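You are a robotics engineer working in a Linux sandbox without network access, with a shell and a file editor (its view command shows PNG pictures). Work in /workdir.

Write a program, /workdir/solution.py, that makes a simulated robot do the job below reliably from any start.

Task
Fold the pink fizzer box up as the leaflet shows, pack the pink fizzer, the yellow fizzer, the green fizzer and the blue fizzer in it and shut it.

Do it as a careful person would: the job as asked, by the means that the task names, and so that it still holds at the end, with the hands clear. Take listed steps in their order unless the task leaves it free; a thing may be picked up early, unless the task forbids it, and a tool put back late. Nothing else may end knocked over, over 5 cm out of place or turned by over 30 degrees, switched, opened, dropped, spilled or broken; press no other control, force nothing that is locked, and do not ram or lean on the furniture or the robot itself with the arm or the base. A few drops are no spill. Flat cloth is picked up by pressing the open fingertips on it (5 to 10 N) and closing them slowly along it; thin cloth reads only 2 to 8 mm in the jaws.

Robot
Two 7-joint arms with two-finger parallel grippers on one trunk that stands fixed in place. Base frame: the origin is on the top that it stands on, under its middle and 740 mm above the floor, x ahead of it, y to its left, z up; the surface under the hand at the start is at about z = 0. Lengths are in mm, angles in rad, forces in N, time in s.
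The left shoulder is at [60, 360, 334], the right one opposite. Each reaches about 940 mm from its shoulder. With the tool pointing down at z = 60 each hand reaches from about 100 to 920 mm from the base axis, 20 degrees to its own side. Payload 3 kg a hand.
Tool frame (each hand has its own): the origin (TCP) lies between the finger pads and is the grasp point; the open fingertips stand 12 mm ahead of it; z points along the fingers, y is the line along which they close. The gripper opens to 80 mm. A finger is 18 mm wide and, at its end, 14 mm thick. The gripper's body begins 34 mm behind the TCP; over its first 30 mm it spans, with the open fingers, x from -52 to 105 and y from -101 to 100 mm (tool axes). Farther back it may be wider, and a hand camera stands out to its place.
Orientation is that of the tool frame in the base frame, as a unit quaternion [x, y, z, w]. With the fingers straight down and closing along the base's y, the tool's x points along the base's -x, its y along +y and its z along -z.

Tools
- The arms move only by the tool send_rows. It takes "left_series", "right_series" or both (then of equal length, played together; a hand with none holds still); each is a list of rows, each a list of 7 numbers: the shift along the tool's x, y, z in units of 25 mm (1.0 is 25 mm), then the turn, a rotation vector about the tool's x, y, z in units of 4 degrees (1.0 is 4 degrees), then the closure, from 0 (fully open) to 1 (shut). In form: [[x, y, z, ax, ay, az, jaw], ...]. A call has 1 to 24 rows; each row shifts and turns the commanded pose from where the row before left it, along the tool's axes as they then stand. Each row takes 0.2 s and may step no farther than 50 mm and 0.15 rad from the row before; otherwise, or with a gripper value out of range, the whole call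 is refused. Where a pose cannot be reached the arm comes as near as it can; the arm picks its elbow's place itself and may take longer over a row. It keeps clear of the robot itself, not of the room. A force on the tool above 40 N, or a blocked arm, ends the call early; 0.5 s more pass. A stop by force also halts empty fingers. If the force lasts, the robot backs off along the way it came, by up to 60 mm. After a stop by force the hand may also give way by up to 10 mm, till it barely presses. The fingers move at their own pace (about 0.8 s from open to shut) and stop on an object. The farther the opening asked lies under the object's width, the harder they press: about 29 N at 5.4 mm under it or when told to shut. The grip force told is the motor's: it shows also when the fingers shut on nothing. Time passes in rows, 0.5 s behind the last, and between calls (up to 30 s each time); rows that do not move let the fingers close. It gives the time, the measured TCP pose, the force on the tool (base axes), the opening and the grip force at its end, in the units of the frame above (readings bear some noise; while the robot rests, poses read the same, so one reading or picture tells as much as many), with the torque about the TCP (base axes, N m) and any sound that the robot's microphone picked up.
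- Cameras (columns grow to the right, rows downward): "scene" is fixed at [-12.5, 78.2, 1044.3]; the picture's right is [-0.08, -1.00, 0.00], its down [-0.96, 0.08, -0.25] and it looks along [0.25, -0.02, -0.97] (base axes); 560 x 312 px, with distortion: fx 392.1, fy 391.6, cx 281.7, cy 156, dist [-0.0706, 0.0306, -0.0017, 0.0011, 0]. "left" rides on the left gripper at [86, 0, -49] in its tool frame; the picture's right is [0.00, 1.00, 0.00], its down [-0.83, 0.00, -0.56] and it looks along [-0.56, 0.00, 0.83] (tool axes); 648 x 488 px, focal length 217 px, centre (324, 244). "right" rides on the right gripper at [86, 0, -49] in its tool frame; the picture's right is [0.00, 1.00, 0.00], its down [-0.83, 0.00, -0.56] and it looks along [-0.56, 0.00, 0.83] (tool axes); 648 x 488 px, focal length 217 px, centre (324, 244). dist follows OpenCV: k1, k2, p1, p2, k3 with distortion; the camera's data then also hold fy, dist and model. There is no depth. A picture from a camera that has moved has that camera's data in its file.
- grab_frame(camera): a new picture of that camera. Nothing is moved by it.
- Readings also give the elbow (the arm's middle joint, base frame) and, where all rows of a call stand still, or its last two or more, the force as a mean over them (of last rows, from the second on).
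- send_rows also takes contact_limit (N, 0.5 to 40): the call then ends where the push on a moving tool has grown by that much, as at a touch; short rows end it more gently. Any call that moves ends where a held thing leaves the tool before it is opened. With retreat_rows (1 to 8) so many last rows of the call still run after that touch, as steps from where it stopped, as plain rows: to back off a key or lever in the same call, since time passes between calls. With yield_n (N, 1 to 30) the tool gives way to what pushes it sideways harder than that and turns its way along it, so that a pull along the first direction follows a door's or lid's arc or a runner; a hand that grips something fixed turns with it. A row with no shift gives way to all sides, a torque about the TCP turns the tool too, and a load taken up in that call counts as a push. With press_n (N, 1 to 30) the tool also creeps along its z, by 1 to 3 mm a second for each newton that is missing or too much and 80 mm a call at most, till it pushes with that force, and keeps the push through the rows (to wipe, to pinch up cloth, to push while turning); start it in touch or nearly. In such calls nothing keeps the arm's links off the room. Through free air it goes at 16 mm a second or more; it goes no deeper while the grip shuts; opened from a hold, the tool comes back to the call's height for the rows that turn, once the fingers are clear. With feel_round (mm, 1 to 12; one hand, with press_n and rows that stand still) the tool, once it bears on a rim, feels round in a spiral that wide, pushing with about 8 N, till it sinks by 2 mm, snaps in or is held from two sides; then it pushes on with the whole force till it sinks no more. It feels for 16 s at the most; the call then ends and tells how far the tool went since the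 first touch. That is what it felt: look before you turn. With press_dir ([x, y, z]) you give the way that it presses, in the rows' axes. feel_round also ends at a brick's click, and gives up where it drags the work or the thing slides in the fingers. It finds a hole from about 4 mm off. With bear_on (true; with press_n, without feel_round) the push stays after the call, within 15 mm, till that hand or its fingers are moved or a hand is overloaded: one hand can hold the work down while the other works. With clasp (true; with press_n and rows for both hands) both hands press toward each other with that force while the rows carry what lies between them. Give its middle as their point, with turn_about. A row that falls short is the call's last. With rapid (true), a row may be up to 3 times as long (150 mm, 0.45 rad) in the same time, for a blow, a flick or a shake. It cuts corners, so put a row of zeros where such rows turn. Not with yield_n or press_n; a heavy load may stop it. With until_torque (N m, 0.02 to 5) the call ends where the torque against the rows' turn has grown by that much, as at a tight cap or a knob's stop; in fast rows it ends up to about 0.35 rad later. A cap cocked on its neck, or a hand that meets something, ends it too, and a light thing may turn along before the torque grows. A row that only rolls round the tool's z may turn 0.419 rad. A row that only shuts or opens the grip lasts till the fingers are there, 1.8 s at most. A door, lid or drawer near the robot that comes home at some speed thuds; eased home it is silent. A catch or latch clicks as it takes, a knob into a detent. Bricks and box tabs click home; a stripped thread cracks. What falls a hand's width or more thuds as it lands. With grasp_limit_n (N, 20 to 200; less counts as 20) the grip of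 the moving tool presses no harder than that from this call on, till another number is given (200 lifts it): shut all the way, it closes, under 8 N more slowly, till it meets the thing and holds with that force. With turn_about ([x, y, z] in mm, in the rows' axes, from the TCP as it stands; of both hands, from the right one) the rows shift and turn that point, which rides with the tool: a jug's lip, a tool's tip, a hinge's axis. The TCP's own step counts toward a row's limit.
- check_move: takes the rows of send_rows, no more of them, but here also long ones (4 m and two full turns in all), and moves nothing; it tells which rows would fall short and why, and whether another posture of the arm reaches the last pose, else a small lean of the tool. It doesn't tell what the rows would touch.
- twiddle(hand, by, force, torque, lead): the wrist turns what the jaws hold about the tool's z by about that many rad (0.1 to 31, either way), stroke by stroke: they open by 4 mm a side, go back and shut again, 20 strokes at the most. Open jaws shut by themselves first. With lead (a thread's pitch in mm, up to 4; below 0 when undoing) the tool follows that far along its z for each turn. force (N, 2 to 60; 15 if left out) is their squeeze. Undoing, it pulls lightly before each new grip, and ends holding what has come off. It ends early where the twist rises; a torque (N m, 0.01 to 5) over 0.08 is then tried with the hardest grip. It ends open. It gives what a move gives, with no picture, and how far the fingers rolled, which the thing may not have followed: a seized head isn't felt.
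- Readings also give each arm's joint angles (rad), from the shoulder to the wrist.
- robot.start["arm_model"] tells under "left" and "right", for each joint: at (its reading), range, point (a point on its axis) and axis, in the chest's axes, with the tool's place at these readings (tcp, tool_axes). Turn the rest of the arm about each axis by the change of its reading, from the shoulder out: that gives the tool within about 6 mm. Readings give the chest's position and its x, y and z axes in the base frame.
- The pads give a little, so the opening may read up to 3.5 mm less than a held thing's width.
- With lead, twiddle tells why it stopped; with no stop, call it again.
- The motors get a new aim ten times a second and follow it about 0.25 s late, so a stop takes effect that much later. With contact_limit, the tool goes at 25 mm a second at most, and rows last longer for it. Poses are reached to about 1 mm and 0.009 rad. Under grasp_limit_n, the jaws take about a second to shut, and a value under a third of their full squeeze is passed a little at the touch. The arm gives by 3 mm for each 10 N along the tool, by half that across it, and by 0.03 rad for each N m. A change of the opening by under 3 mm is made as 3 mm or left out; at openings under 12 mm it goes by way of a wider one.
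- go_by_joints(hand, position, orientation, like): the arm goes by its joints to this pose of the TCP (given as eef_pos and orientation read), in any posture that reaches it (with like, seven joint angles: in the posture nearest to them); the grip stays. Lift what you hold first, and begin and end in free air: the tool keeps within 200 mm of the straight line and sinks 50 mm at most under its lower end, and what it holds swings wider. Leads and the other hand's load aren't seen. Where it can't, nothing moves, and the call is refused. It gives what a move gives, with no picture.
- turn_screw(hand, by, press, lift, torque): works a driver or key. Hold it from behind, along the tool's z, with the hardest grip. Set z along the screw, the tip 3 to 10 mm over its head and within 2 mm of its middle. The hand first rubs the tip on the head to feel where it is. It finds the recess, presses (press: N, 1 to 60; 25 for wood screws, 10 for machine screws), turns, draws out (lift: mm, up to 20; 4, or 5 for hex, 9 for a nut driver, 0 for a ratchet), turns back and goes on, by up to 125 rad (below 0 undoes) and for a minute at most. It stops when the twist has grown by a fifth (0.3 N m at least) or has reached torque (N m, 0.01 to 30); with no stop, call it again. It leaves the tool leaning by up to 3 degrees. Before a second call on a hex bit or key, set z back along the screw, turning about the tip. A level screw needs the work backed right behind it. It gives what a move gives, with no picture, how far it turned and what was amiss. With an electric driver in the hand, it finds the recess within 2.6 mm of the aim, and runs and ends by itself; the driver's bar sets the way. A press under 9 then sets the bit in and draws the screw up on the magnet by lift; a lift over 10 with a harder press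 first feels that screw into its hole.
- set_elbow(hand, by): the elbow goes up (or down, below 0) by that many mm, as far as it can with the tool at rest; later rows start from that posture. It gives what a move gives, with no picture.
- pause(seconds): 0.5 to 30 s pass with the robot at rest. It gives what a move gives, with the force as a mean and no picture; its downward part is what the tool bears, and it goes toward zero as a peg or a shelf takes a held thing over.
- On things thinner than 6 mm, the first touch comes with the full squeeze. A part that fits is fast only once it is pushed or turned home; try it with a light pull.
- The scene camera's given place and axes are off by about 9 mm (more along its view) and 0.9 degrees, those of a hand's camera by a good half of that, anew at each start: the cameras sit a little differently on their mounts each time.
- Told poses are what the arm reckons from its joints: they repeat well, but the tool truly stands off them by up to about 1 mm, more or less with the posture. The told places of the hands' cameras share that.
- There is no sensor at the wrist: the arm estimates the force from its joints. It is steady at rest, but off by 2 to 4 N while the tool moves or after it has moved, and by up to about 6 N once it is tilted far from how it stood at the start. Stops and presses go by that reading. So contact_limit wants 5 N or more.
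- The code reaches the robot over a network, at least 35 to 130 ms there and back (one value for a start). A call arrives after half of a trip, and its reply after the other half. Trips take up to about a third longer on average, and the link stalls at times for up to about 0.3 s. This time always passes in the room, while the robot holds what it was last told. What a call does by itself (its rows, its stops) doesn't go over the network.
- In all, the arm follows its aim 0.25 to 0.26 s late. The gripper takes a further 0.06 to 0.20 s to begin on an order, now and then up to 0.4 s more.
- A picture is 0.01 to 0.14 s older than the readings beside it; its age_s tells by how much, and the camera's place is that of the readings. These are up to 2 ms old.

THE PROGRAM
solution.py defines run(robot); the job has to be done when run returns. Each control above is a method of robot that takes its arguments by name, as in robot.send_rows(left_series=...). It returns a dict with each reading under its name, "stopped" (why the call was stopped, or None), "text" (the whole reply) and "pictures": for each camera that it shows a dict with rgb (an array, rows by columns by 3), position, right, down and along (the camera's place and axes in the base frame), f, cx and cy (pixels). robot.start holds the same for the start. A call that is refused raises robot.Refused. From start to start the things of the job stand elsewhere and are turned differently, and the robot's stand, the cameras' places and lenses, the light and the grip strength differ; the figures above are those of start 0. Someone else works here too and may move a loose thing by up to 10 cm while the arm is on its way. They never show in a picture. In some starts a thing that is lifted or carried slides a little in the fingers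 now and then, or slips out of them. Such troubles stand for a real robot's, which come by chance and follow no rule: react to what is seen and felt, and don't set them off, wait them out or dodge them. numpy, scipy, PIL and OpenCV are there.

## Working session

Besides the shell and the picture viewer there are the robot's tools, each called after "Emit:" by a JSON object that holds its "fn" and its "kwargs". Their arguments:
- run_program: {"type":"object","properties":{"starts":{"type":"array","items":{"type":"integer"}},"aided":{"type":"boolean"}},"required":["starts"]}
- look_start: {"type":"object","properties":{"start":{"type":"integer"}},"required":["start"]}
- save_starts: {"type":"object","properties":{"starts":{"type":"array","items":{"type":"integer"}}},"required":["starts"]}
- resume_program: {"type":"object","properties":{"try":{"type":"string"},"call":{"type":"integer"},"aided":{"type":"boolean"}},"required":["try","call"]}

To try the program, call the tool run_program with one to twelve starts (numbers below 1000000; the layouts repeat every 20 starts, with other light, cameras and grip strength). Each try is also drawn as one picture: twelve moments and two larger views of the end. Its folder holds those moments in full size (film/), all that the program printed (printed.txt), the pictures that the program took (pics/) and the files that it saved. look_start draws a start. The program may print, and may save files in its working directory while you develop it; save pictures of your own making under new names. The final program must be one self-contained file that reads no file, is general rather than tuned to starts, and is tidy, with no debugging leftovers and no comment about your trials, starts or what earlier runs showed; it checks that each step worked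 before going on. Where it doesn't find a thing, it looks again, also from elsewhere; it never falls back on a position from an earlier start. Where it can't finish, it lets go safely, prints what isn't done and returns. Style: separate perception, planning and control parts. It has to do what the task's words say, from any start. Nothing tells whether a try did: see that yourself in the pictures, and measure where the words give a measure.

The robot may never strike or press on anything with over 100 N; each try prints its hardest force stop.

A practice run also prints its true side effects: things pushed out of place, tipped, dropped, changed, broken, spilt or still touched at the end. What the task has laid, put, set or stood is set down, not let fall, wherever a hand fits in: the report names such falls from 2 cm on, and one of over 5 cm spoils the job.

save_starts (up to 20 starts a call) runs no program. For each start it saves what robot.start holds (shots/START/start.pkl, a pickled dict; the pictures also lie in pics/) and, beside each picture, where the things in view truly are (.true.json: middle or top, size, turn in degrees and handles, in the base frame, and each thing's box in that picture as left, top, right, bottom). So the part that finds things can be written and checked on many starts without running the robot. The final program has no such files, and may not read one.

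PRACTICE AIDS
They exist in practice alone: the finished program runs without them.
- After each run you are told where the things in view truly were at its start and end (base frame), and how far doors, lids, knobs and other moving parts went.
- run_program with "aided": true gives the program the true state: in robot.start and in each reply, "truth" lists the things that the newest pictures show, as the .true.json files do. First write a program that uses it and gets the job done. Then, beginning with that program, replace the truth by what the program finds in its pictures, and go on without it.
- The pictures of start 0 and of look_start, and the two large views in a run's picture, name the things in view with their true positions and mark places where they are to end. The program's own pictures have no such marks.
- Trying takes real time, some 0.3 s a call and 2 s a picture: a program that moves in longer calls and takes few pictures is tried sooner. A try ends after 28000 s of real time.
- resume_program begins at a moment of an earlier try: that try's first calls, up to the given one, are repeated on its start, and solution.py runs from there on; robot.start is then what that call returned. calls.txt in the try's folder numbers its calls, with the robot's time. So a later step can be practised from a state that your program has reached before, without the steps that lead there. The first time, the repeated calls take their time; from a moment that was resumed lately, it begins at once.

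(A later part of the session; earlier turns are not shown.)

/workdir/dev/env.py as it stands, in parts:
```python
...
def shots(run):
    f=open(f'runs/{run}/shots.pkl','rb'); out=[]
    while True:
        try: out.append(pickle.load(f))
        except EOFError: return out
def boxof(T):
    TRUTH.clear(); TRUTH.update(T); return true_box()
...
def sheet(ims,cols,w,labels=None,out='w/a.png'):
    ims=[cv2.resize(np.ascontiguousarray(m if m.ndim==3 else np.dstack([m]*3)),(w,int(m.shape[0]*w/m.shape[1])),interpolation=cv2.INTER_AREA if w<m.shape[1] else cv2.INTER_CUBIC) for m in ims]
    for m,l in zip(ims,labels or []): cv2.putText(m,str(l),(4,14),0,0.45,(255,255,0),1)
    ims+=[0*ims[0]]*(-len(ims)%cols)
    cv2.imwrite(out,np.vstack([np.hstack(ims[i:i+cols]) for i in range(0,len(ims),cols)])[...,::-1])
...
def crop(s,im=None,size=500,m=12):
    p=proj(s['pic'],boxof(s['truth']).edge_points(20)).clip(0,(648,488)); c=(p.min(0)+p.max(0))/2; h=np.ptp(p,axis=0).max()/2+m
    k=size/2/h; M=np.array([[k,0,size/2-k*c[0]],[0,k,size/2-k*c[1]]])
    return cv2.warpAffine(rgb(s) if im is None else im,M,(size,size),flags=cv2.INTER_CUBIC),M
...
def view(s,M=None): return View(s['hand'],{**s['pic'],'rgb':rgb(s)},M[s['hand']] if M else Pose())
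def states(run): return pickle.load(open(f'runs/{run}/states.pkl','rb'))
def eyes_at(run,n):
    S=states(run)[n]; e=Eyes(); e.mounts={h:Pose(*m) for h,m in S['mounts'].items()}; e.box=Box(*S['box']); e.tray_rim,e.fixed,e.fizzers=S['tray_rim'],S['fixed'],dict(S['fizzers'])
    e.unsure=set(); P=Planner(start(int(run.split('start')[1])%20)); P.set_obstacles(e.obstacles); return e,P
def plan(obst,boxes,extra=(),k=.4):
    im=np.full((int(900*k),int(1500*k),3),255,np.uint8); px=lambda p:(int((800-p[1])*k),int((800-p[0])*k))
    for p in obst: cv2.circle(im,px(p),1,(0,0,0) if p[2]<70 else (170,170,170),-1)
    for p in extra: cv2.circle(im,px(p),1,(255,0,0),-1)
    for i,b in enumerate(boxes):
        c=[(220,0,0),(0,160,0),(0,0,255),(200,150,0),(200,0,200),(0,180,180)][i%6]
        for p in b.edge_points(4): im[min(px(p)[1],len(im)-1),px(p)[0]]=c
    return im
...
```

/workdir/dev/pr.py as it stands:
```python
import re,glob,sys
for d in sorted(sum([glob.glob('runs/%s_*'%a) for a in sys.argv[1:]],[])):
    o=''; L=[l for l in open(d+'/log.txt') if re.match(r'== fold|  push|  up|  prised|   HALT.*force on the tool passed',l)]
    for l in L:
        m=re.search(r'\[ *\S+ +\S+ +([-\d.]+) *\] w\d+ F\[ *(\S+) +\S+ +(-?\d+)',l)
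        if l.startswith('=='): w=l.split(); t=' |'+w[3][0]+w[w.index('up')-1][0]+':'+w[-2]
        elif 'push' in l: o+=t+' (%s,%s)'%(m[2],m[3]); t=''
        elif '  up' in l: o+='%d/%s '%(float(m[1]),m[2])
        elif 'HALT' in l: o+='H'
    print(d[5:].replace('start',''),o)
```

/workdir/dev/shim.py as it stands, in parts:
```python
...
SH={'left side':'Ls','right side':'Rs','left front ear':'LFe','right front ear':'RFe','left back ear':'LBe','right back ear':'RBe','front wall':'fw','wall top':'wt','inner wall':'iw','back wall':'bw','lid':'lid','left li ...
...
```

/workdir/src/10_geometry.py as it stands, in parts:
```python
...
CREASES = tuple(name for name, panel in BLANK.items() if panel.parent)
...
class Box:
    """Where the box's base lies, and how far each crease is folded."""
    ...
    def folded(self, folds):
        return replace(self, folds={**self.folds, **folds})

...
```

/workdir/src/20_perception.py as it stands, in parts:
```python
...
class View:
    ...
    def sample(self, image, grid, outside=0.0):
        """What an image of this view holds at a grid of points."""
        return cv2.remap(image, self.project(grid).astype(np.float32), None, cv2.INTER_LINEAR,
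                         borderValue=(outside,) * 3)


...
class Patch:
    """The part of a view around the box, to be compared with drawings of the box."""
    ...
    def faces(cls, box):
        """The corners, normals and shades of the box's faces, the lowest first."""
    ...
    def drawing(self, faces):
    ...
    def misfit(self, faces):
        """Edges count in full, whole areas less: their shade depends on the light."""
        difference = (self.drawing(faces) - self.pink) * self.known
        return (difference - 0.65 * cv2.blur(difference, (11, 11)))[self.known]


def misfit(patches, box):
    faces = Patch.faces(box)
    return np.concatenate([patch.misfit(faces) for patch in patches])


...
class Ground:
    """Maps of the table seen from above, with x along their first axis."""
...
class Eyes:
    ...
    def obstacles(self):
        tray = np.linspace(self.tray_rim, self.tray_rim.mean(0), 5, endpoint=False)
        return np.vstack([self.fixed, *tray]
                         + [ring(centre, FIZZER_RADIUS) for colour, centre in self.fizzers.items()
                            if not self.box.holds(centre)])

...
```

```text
truly, at the end (base frame, mm): pink fizzer box middle [234.0, -327.0, 2.0], turned -149.0 degrees; pink fizzer middle [233.0, 285.0, 13.0], turned -51.0 degrees; pink fizzer box inside top [235.0, -328.0, 3.0], turned -149.0 degrees; yellow fizzer middle [281.0, 226.0, 13.0], turned -51.0 degrees; green fizzer middle [292.0, 333.0, 13.0], turned -51.0 degrees; blue fizzer middle [340.0, 273.0, 13.0], turned -51.0 degrees; fizzer box leaflet middle [550.0, 192.0, 133.0], turned -83.0 degrees; pink fizzer box left side middle [323.0, -275.0, 2.0], turned to -0.0 degrees (shut 90.0, open 0.0); pink fizzer box left front ear middle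 [273.0, -190.0, 2.0], turned to 0.0 degrees (shut 90.0, open 0.0); pink fizzer box left back ear middle [371.0, -357.0, 2.0], turned to 0.0 degrees (shut 90.0, open 0.0); fizzer tray middle [286.0, 279.0, 6.0], turned -51.0 degrees; pink fizzer box front wall middle [186.0, -244.0, 2.0], turned to 0.0 degrees (shut 90.0, open 0.0); pink fizzer box left lid wing middle [410.0, -442.0, 3.0], turned to -0.0 degrees (shut 90.0, open 0.0); pink fizzer box back wall middle [283.0, -409.0, 2.0], turned to 0.6 degrees (shut 90.0, open 0.0); pink fizzer box wall top middle [173.0, -223.0, 2.0], turned to -0.0 degrees (shut 90.0, open 0.0); pink fizzer box inner wall middle [160.0, -202.0, 2.0], turned to -0.0 degrees (shut 90.0, open 0.0)
truly, parts that move: pink fizzer box left back ear turns from 90 (shut) to 0 (open) degrees: 0 at the start, 0 to 0 on the way, 0 at the end; pink fizzer box left side turns from 90 (shut) to 0 (open) degrees: 0 at the start, 0 to 0 on the way, -0 at the end; pink fizzer box left lid wing turns from 90 (shut) to 0 (open) degrees: -0 at the start, -0 to -0 on the way, -0 at the end; pink fizzer box left front ear turns from 90 (shut) to 0 (open) degrees: 0 at the start, 0 to 0.1 on the way, 0 at the end; pink fizzer box back wall turns from 90 (shut) to 0 (open) degrees: 0.3 at the start, 0.2 to 0.6 on the way, 0.6 at the end; pink fizzer box lid turns from 90 (shut) to 0 (open) degrees: 0.6 at the start, 0.1 to 0.8 on the way, 0.5 at the end; pink fizzer box front wall turns from 90 (shut) to 0 (open) degrees: 0 at the start, 0 to 0.1 on the way, 0 at the end; pink fizzer box wall top turns from 90 (shut) to 0 (open) degrees: -0 at the start, -0 to -0 on the way, -0 at the end
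Stopped, because no place was found where the arms have room. Not done: the sides are not folded up; the ears are not turned in; the front wall is not latched; the lid's wings and flap are not folded; the fizzers are not all packed; the lid is not shut.

start 79: the program ran to its end; ended at 1188 s after 606 calls; force stops 0; side effects: none; picture: runs/108_start79/film.png
truly, at the start (base frame, mm): pink fizzer box middle [261.0, 39.0, 2.0], turned 178.0 degrees; pink fizzer middle [354.0, 387.0, 13.0], turned -151.0 degrees; pink fizzer box inside top [261.0, 37.0, 3.0], turned 178.0 degrees; yellow fizzer middle [287.0, 350.0, 13.0], turned -151.0 degrees; green fizzer middle [391.0, 320.0, 13.0], turned -151.0 degrees; blue fizzer middle [324.0, 283.0, 13.0], turned -151.0 degrees; fizzer box leaflet middle [572.0, 251.0, 133.0], turned -89.0 degrees; fizzer tray middle [339.0, 335.0, 6.0], turned -151.0 degrees; pink fizzer box left side middle [364.0, 35.0, 2.0], turned to 0.0 degrees (shut 90.0, open 0.0); pink fizzer box left front ear middle [367.0, 133.0, 2.0], turned to -0.0 degrees (shut 90.0, open 0.0); pink fizzer box left back ear middle [360.0, -60.0, 2.0], turned to 0.0 degrees (shut 90.0, open 0.0); pink fizzer box front wall middle [264.0, 135.0, 2.0], turned to -0.0 degrees (shut 90.0, open 0.0); pink fizzer box inner wall middle [266.0, 184.0, 2.0], turned to 0.0 degrees (shut 90.0, open 0.0); pink fizzer box wall top middle [265.0, 160.0, 2.0], turned to -0.0 degrees (shut 90.0, open 0.0); pink fizzer box left lid wing middle [347.0, -153.0, 2.0], turned to 0.0 degrees (shut 90.0, open 0.0)
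truly, at the end (base frame, mm): pink fizzer box middle [313.0, -100.0, 2.0], turned -171.0 degrees; pink fizzer box inside top [314.0, -101.0, 3.0], turned -171.0 degrees; pink fizzer box back wall middle [326.0, -174.0, 23.0], turned to 87.0 degrees (shut 90.0, open 0.0); pink fizzer box lid middle [314.0, -107.0, 45.0], turned to 92.4 degrees (shut 90.0, open 0.0); pink fizzer box wall top middle [302.0, -30.0, 45.0], turned to 85.0 degrees (shut 90.0, open 0.0); pink fizzer box left side middle [394.0, -86.0, 23.0], turned to 89.7 degrees (shut 90.0, open 0.0); pink fizzer box front wall middle [301.0, -26.0, 23.0], turned to 89.3 degrees (shut 90.0, open 0.0); pink fizzer box lid flap middle [303.0, -38.0, 29.0], turned to 86.9 degrees (shut 90.0, open 0.0); pink fizzer box inner wall middle [302.0, -33.0, 24.0], turned to 94.0 degrees (shut 90.0, open 0.0); pink fizzer box right lid wing middle [237.0, -117.0, 29.0], turned to 87.4 degrees (shut 90.0, open 0.0); fizzer box leaflet middle [572.0, 251.0, 133.0], turned -89.0 degrees; pink fizzer box right side middle [233.0, -113.0, 23.0], turned to 89.4 degrees (shut 90.0, open 0.0); fizzer tray middle [339.0, 330.0, 6.0], turned -150.0 degrees; purple t-shirt middle [575.0, -372.0, 29.0], its own corners (two of the hem, then the upper outer ends) [[544.0, -383.0, 8.0], [570.0, -390.0, 1.0], [634.0, -458.0, 1.0], [549.0, -272.0, 2.0]], the middle of its top edge [620.0, -355.0, 2.0], 22% lying open
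truly, parts that move: pink fizzer box left side turns from 90 (shut) to 0 (open) degrees: 0 at the start, 0 to 141.5 on the way, 89.7 at the end; pink fizzer box left front ear turns from 90 (shut) to 0 (open) degrees: -0 at the start, -11.2 to 143.8 on the way, 89.5 at the end; pink fizzer box left back ear turns from 90 (shut) to 0 (open) degrees: 0 at the start, -11.5 to 151 on the way, 89.3 at the end; pink fizzer box front wall turns from 90 (shut) to 0 (open) degrees: -0 at the start, -0 to 90.8 on the way, 89.3 at the end; pink fizzer box inner wall turns from 90 (shut) to 0 (open) degrees: 0 at the start, 0 to 108.2 on the way, 94 at the end; pink fizzer box wall top turns from 90 (shut) to 0 (open) degrees: -0 at the start, -0 to 98.3 on the way, 85 at the end; pink fizzer box left lid wing turns from 90 (shut) to 0 (open) degrees: 0 at the start, 0 to 156.3 on the way, 93 at the end; pink fizzer box lid flap turns from 90 (shut) to 0 (open) degrees: 0 at the start, 0 to 124.5 on the way, 86.9 at the end
While folding the right lid wing up: left hand out of reach, approached as far as the arm can: row 1 (row 1: the arm would meet the other arm; short by 9.0 mm and 0.035 rad)
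The box is folded, packed and shut.
```

```bash
cd /workdir; cp -r src src_108; grep -v -E "^   (gap|stayed)" runs/108_start78/log.txt | cut -c1-130; cat > dev/t.py <<'E'
from env import *
run='108_start78'; ST=states(run); e,P=eyes_at(run,min(ST))
ims=[cv2.resize(plan(P.obstacles.data,[Box(*ST[n]['box']) for n in sorted(ST)][:3],k=.8)[30:620,500:1090],(460,460))]
S=[s for s in shots(run) if s['hand']=='right']; L=[s for s in S if s['tag']=='survey'][-1:]+[s for s in S if s['tag']=='look'][:4]
g=Ground(1).grid[250:850,150:750][::-1,::-1]
for s in L:
    v=view(s,e.mounts); ims.append(cv2.resize(v.sample(v.rgb,g).astype(np.uint8),(460,460)))
sheet(ims,3,400)
E
python3 dev/t.py
```

```text
seen n=17 1.00 (310,-160,235) | err [ 2.6  1.2 -0.2]
   slide 0 0 to [ 315.2 -181.   175.2] in 3 tested 19 2 level 0.8 22
== shoving the blank to where the arms have room [-9.8  0.2 -2.3] la ra
  shoved l[ 72.2 -58.1   3.2] w80 F[-1  1  0] box=316,-152,2/-127/0
seen n=31 0.99 (318,-151,233) | err [2.8 0.5 0.4]
   slide 5 0 to [ 316.1 -186.   175.5] in 3 tested 16 2 level 0.8 22
== shoving the blank to where the arms have room [-8.2  0.2 -2.4] lc ra
  shoved l[ 70.5 -95.3   3.3] w80 F[ 0 -2 -1] box=324,-145,2/-129/0
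seen n=45 0.99 (326,-144,231) | err [2.6 0.9 0.2]
   slide 19 18 to [ 319.  -185.   175.7] in 2 tested 7 1 level 0.8 22
== shoving the blank to where the arms have room [ 81.  -33.1 -44.5] ra la
  shoved r[154.  145.5   3.4] w80 F[-1  0  1] box=180,-273,2/-144/0
seen n=60 0.98 (182,-272,216) | err [ 2.   0.7 -0.3]
   slide 10 5 to [ 297.5 -224.7  173.8] in 5 tested 27 25 level -0.7 10
== shoving the blank to where the arms have room [-0. 72. -0.] lc ra
  shoved l[ -0.2 -55.4   3.3] w80 F[ 0 -1 -1] box=222,-330,2/-143/0
seen n=74 0.96 (223,-329,217) | err [1.8 0.6 0.2]
   slide 9 2 to [ 302.5 -239.3  168.7] in 4 tested 25 16 level -0.7 10
== shoving the blank to where the arms have room [ -4.9 -32.7  -4. ] rc la
  shoved r[ 56.  217.8   8.6] w80 F[-1  4 13] box=201,-298,2/-146/0
seen n=87 0.97 (202,-297,214) | err [1.9 0.6 0.3]
   slide 23 3 to [ 279.9 -264.8  169. ] in 6 tested 58 46 level 0 10
== shoving the blank to where the arms have room [-5.8 33.3 -8.8] lc ra
  shoved l[-116.6  -38.9    3.4] w80 F[ 0  0 -1] box=234,-327,2/-149/0
seen n=101 0.98 (236,-326,210) | err [ 2.2  0.7 -0.5]
GIVE UP no place was found where the arms have room
```

View /workdir/w/a.png

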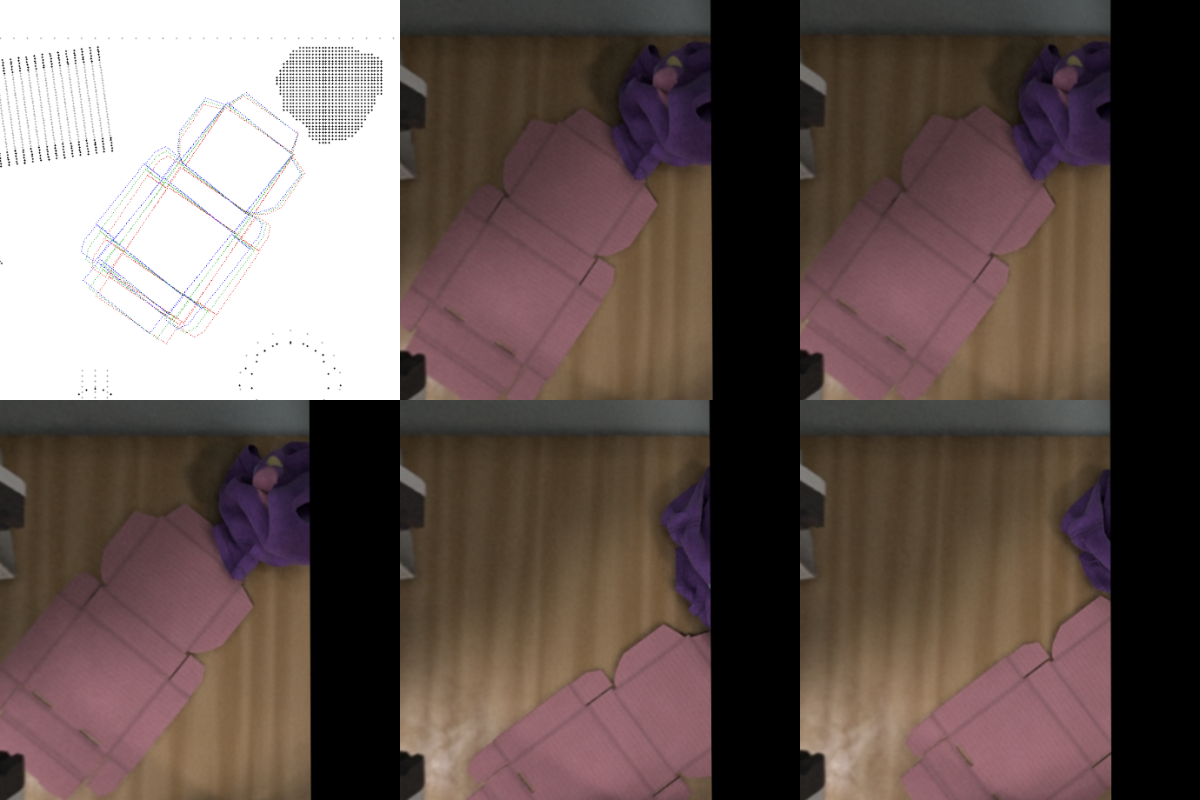

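```bash
cd /workdir; grep -v -E "^   (stayed|slide)" runs/108_start65/log.txt | cut -c1-150 | sed -n 12,62p; python3 dev/pr.py 108 | cut -c1-330
```

```text
  shoved r[ 75.1 220.7   3.8] w80 F[-2  0  0] box=255,-100,2/-150/0
seen n=60 0.99 (255,-100,210) | err [ 0.5 -0.4  0.3]
== shoving the blank to where the arms have room [ -0. -12.   0.] lc ra
   gap 69 l m0.43 room 96 r m0.67 room inf
  shoved l[  0.  238.2   3.2] w80 F[0 1 1] box=249,-91,2/-150/0
seen n=74 0.99 (249,-90,210) | err [0.8 0.4 0.3]
== shoving the blank to where the arms have room [  2.4 116.8 -30.9] ra la
   gap 208 l m0.39 room inf r m0.55 room inf
  shoved r[-127.1   91.7    3.4] w80 F[ 2  0 -1] box=293,-192,2/180/0
seen n=89 0.99 (293,-191,179) | err [ 0.3  0.2 -0.5]
== folding the left side up  rc lc
   gap 56 l m0.83 room 31 r m0.24 room inf
  push -22 -0.1 r[29.6  0.1  2. ] w80 F[25  0  2] Ls=2 box=281,-192,2/180/0
  up r[23.5 -0.9 20.5] w80 F[22 -2  3] Ls=27 box=279,-193,2/180/0
  up r[14.1 -0.6 21.8] w80 F[ 2  1 -2] Ls=7 box=290,-194,2/178/0
  prised box=291,-194,2/178/0
  fold r[20.5  0.  27.7] w41 F[12 -1  2] l[91.8  1.   0.8] w48 F[15  1  5] Ls=42 box=282,-195,2/178/0
seen n=114 0.99 (288,-194,178) Ls=6 LFe=3 LBe=4 | err [ 0.5 -0.9  0. ] Ls-11
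== folding the left side up  rc lc
   gap 23 l m0.83 room 31 r m0.33 room inf
  push -26 1.7 r[26.2 -1.6  3.7] w80 F[26  1  6] Ls=22 box=276,-195,2/178/0
  up r[17.2 -1.1 20.9] w80 F[10  0  7] Ls=51
  up r[12.9 -0.8 25.7] w80 F[8 1 4] Ls=62 box=278,-194,2/178/0
  prised Ls=31 box=287,-194,2/178/0
  push -62 1.7 r[-5.4 -0.2  1.1] w80 F[15  0  6] Ls=89 box=282,-195,2/178/0
  up r[-11.6  -1.2  17.5] w80 F[32 -1 11] bw=2 Rs=6 box=275,-195,9/178/6
  up r[-13.   -1.4  21.9] w80 F[38 -2  9] Ls=86 box=274,-195,12/178/6
  prised bw=0 Rs=4 Ls=65 box=324,-196,17/178/9
  fold r[18.  -0.5 24.4] w40 F[ 2 -1 -1] l[84.1  0.5  0.8] w50 F[ 0 -1  4] Rs=1 Ls=50 box=286,-196,9/180/4
seen n=152 0.99 (286,-197,179) Ls=44 | err [-0.1 -1.1 -0.1]
== shoving the blank to where the arms have room [-134.8   26.3  -22.1] lc ra
   gap 61 l m0.84 room 66 r m0.39 room inf
  shoved l[-61.5 -19.5   3.4] w80 F[3 0 1] Ls=48 box=420,-225,2/157/0
seen n=167 0.99 (421,-226,157) | err [ 1.4 -1.3  0.2]
== shoving the blank to where the arms have room [ 23.5  -2.4 -11.7] rc la
   gap 313 l m0.44 room inf r m0.26 room 66
  shoved r[-10.9 186.7   3. ] w80 F[-1  0  0] box=400,-211,2/146/0
seen n=180 0.99 (400,-212,146) | err [ 0.3 -1.2  0.2]
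== shoving the blank to where the arms have room [ -2.4 116.8  30.9] rc la
   gap 73 l m0.44 room inf r m0.42 room 71
  shoved r[127.   90.7   3.8] w80 F[ 0 -1  1] box=343,-308,2/177/0
   HALT n=191 right hand: row 4 (row 4: joint 5, 6 at its end (1 is at the shoulder); short by 14.0 mm and 0.0 rad
   HALT n=193 right hand: row 1 (row 1: joint 5, 6 at its end (1 is at the shoulder); short by 23.0 mm and 0.0 rad
   HALT n=194 right hand: row 1 (row 1: joint 5, 6 at its end (1 is at the shoulder); short by 28.0 mm and 0.0 rad
   HALT n=196 right hand: row 1 (row 1: joint 5, 6 at its end (1 is at the shoulder); short by 28.0 mm and 0.0 rad
   HALT n=197 right hand: row 1 (row 1: joint 5, 6 at its end (1 is at the shoulder); short by 28.0 mm and 0.0 rad
   HALT n=199 right hand: row 1 (row 1: joint 5, 6 at its end (1 is at the shoulder); short by 28.0 mm and 0.0 rad
seen n=202 0.99 (343,-310,177) Ls=40 | err [ 0.5 -1.   0.4] Ls-7
== shoving the blank to where the arms have room [  -0. -132.    0.] rc la
   gap 304 l m0.44 room inf r m0.16 room inf
  shoved r[  0.4 117.2   4.1] w80 F[-1  1  0] box=349,-177,2/177/0
108_60  |ls:la (26,7)17/23 17/23  (27,4)22/20 23/20  |rs:rc (27,4)21/18 26/15 H |lw:rc (26,1)19/21 23/18  |rw:lc (25,4)12/21 14/22  (26,5)12/22 12/22  |lf:ra (29,2)17/25 22/20 
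108_61  |rs:rc (25,4)20/20 27/19  |ls:lc (26,7)16/22 17/22  (27,6)17/22 18/22  |rw:lc (26,6)14/23 14/23  (27,5)17/19 17/19  |lw:ra (27,5)18/22 23/18 H |lf:rc (29,5)18/25 23/20 
108_65  |ls:rc (25,2)20/22 21/2  |ls:rc (26,6)20/10 25/8  (15,6)17/32 21/38  |rs:lc (29,9)H |rs:lc (27,7)H |rs:lc (31,6)H |rs:lc (26,7)H |rs:lc (27,7)H |rs:lc (30,8)H |rs:lc (29,8)14/34 14/34  (28,7)14/35 15/36 
108_68  |ls:rc (26,2)21/21 27/19  |rs:lc (25,4)15/25 16/25  (26,6)16/20 17/20  |rw:lc (25,6)14/23 14/23  (25,4)15/19 17/16  |lw:ra (28,4)18/21 23/18  |lf:ra (27,5)18/23 23/17 H
108_69  |ls:rc (27,2)20/22 27/19  |rs:lc (26,6)17/21 17/21  (26,6)19/20 19/20  |rw:lc (27,5)17/21 18/22  |lw:rc (26,4)17/22 23/19  |lf:ra (29,5)17/23 23/20 
108_70  |ls:rc (26,3)21/22 27/20  |rs:lc (26,6)13/24 16/0  (26,4)16/20 16/20  |lw:rc (27,1)19/20 21/20  |rw:lc (26,5)11/23 11/22  (25,5)13/20  |lf:rc (29,5)18/24 22/20 
108_72  |ls:rc (26,1)22/19 28/18  |rs:lc (26,5)17/25 18/24  (25,4)20/20 20/20  |rw:lc (27,5)16/25 24/21  |lw:rc (27,3)17/24 22/20  |lf:rc (28,3)17/23 22/21 
108_75  |ls:rc (27,4)20/24 26/21  |rs:lc (27,7)11/23  |rs:la (25,3)15/23 15/23  (29,6)16/23 17/23  |rw:la (27,6)13/24 13/24  (25,5)15/21 15/20  |lw:ra (27,6)17/20 23/16  |lf:rc (31,4)18/25 24/20 
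108_76  |ls:ra (27,5)21/22 27/20  |rs:lc (25,5)16/21 19/21  |lw:rc (28,6)17/20 23/18  |rw:lc (27,5)12/22 12/21  (25,5)13/21 14/21  |lf:rc (29,4)17/23 23/19 
108_77  |rs:lc (27,8)21/24 27/19  |ls:rc (25,7)20/20 25/19  |rw:lc (27,6)17/24 18/24  |lw:rc (25,3)19/18 15/13  |lf:ra (28,4)17/21 23/21 
108_78 
108_79  |ls:ra (26,5)20/23 26/20  |rs:lc (27,5)21/23 23/8  |lw:rc (28,3)18/23 22/21  |rw:lc (26,6)12/18  |rw:la (27,6)13/23 19/21  |lf:rc (28,5)17/23 23/20 
```

```bash
cd /workdir; grep -v -E "^   (stayed|slide)" runs/108_start65/log.txt | cut -c1-170 | sed -n '63,74p' ; tail -12 runs/108_start65/log.txt | cut -c1-150; cat > dev/t.py <<'E'
from env import *
run='108_start65'; ST=states(run); e,P=eyes_at(run,min(ST))
L=[s for s in shots(run) if s['tag']=='look']; ns=sorted(ST)[1:]; ims=[]
for n in (114,152):
    i=ns.index(n)
    for s in L[2*i:2*i+2]:
        im,M=crop(s,size=650); v=view(s,e.mounts); b=Box(*ST[n]['box']); ims.append(np.clip(im*1.5,0,255).astype(np.uint8))
    print(n,{SH[k]:round(x) for k,x in boxof(s['truth']).folds.items() if abs(x)>1},{SH[k]:round(x) for k,x in b.folds.items() if abs(x)>1},'pink fizzer box left side' in s['seen']+L[2*i]['seen'])
sheet(ims[:2],2,650)
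E
python3 dev/t.py
```

```text
seen n=215 0.99 (349,-177,177) | err [ 0.9 -0.8  0.4] Ls-7
== shoving the blank to where the arms have room [ 26.2  -4.9 -21.1] rc la
   gap 294 l m0.44 room inf r m0.23 room 68
  shoved r[ 38.4 226.8   3.7] w80 F[-1  0  0] box=320,-171,2/157/0
seen n=228 0.99 (320,-171,157) Ls=44 | err [ 0.7 -0.2  0.2]
== folding the right side up  lc ra
   gap 85 l m0.71 room inf r m0.53 room 97
  push -50 4.8 l[1.8 1.2 3.3] w80 F[29 -1  9] Ls=50 box=304,-168,2/157/0
   HALT n=243 stopped in row 14 (left hand): the force on the tool passed its limit at 45 N (the readings are from [-4  2  0] [-1  2  0]
   TROUBLE stopped in row 14 (left hand): the force on the tool passed 
   resync left [ 3.3 -1.6  0.9] [-2.3 -0.1  0.1] 0.4
   resync right [ 3.2 -4.1 -1.1] [ 0.6 -0.8  0.5] 0.5
  up l[ 1.8  1.8 14.2] w80 F[34 -1  5]
   resync left [3.1 1.5 4.6] [ 1.6 -3.3 -0.8] 2.5
  prised box=270,-169,2/168/0
  push -53 4.9 l[1.9 1.4 3.2] w80 F[28  0  7] Ls=62 box=286,-176,2/167/0
  up l[ 2.3  1.3 14.6] w80 F[35 -1  4] Ls=49 box=280,-174,2/167/0
   resync left [-19.2   2.8  -8.6] [-34.6   8.9   3. ] 6.0
  up l[ 2.2  1.5 15. ] w80 F[36 -1  3]
   resync left [2.1 0.8 4.7] [ 0.4 -1.5 -0.1] 2.6
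  prised box=269,-172,2/168/0
  fold l[-28.8  -0.1  20.7] w40 F[1 0 0] r[12.2 -0.   4.9] w60 F[1 0 0] box=274,-174,2/167/0
seen n=417 0.97 (273,-174,167) | err [ 0.1 -0.6 -0.5]
GIVE UP folding the right side up did not work
114 {'Ls': 18} {'Ls': 6, 'LFe': 3, 'LBe': 4} True
152 {'Rs': 1, 'Ls': 49} {'Ls': 44, 'LFe': 3, 'LBe': 4} True
```

View /workdir/w/a.png

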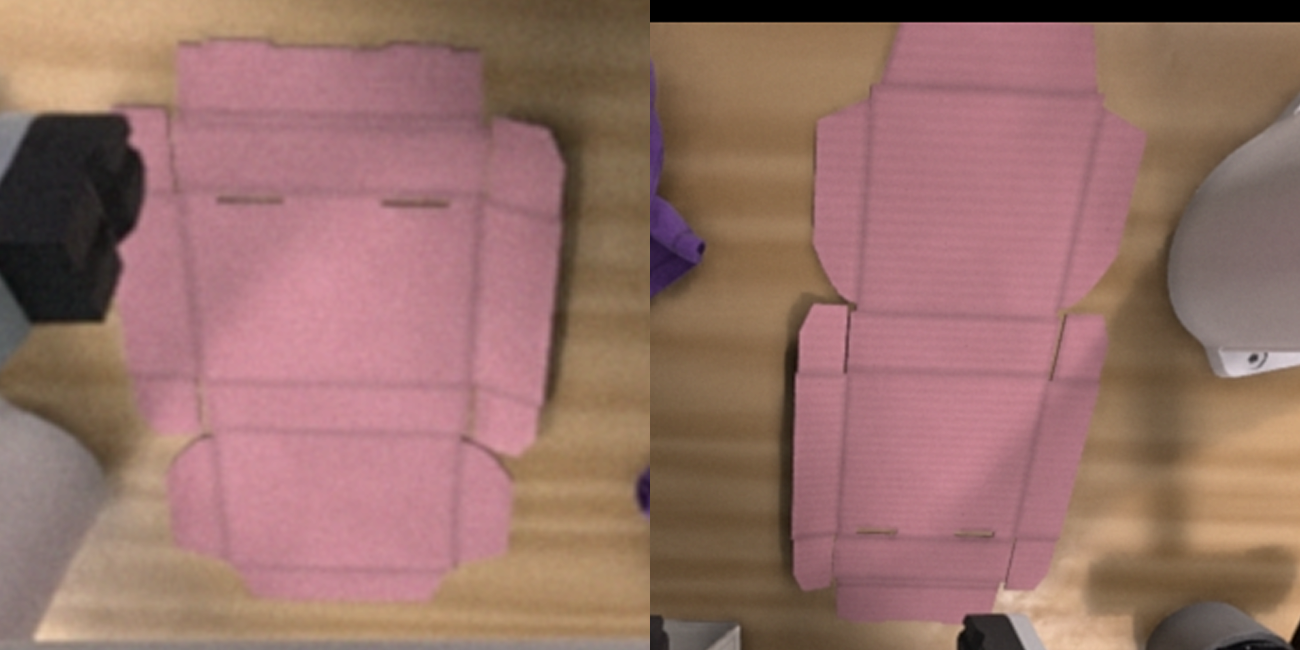

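```bash
cd /workdir; cat > dev/t.py <<'E'
from env import *
import collections
E=collections.defaultdict(list)
for d in sorted(glob.glob('runs/10[478]_*')):
    try: ST=states(d[5:])
    except: continue
    for n,S in ST.items():
        T=boxof(S['truth']); b=Box(*S['box'])
        for k in CREASES:
            if ('side' in k or 'wing' in k or 'flap' in k) and (3<T.folds[k]<55 or T.folds[k]<=3<b.folds[k]): E[SH[k]].append('%d>%d'%(T.folds[k],b.folds[k]))
for k in E: print(k,*E[k])
run='108_start65'; ST=states(run); e,P=eyes_at(run,89); L=[s for s in shots(run) if s['tag']=='look']; i=sorted(ST)[1:].index(114)
V=[view(s,e.mounts) for s in L[2*i:2*i+2]]; b=Box(*ST[114]['box']).folded({'left front ear':0,'left back ear':0})
for v in V:
    pa=[Patch(v,[b],1.2)]; print([round(float(np.square(misfit(pa,b.folded({'left side':a}))).sum()),1) for a in range(0,36,3)])
E
python3 dev/t.py; cat runs/108*/log.txt | grep "^  push" | awk '{print $2}' | sort -n | uniq -c | tr '\n' ' '; echo; cat runs/108*/log.txt | grep "^  push" | awk '{printf "%.0f\n", $3*2}' | sort -n | uniq -c | tr '\n' ' '
```

```text
Ls 19>17 18>17 18>17 21>21 21>16 21>16 24>21 24>21 23>21 23>17 22>17 21>11 23>11 24>18 24>18 22>18 21>15 20>12 21>12 23>12 23>12 23>12 22>12 23>12 20>12 20>21 20>21 20>21 20>16 20>21 20>21 18>17 18>17 18>9 20>13 22>13 22>13 22>13 23>13 24>17 24>17 22>14 22>14 22>21 20>18 20>18 21>16 21>16 21>16 21>16 21>16 22>21 21>21 18>6 48>43 48>43 48>43 48>40 48>40 48>43 48>43 48>46 48>46 48>46 48>46 48>46 48>46 48>46 21>21 21>21 22>17 20>17 21>15 21>15 21>11 23>13 24>13 25>13 26>21 23>16 23>16 21>21 21>21 20>21 21>21 21>21 22>18 22>15 21>15 21>16 21>16
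Lw 21>21 21>21 21>21 21>18 21>18 20>21 20>17 16>13 19>17 18>14 27>21 27>21 27>21 27>21 27>21 27>21 27>23 27>23 27>23 27>23 27>23 27>23 27>23 17>16 17>16 17>16 17>16 20>21 21>21 19>17 23>17 20>18 20>18 21>21 20>21 21>21
Rs 21>21 21>21 21>21 5>7 7>7 8>9 14>18 6>3 5>7 6>0 6>0 12>13 11>11 22>14 22>14 22>14 3>0 21>21 21>21 21>21 21>21 21>21 21>21 20>21
Rw 7>5 24>21 24>21 25>21 24>21 21>21 21>21 21>21 22>21 22>21 22>21 22>21 15>17 15>17 14>17 26>28 26>28 26>28 21>21 21>21 20>21 17>21 17>21 16>17 18>21 18>21 18>21 4>0
fl 0>3 0>3 0>3 0>3 0>3 0>3 0>3 -1>3 -1>3 -1>3 0>3 0>3 0>3 0>3 0>3 0>3 0>3 0>3 0>3 0>3 0>3 0>3 0>3 0>3 0>3 0>3 0>3
[92.9, 85.4, 77.2, 71.1, 66.7, 65.0, 64.6, 67.9, 75.0, 85.6, 99.3, 115.6]
[126.3, 123.4, 120.8, 120.6, 123.2, 130.8, 143.8, 163.9, 190.4, 220.0, 253.6, 287.3]
      1 -62       3 -53       1 -52       3 -51       1 -50       1 -42       4 -39       6 -38       2 -37       6 -36       5 -35       4 -34       3 -33       1 -32       1 -31       1 -29       5 -28       2 -27       3 -26       9 -25       1 -23       4 -22       5 -21       4 -20 
      2 -2       5 -1       2 -0       4 0      13 1      13 2       8 3      10 4       3 5       3 6       2 7       4 8       3 9       3 10       1 11 
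```

```bash
cd /workdir; cat > dev/t.py <<'E'
from env import *
run='108_start65'; ST=states(run); e,P=eyes_at(run,89); L=[s for s in shots(run) if s['tag']=='look']; ims=[]
for n in (89,114):
    i=sorted(ST)[1:].index(n); s=L[2*i+1]; v=view(s,e.mounts); b=Box(*ST[n]['box']).folded({'left front ear':0,'left back ear':0,'left side':boxof(s['truth']).folds['left side']})
    pa=Patch(v,[b],1.2); D=pa.drawing(Patch.faces(b))
    ims+=[np.uint8((pa.pink*140+42).clip(0,255)),np.uint8(((pa.pink-D)*pa.known*128+128).clip(0,255))]
sheet([cv2.resize(m,(350,520),interpolation=cv2.INTER_NEAREST) for m in ims],4,350)
E
python3 dev/t.py
```

```text
(no output)
```

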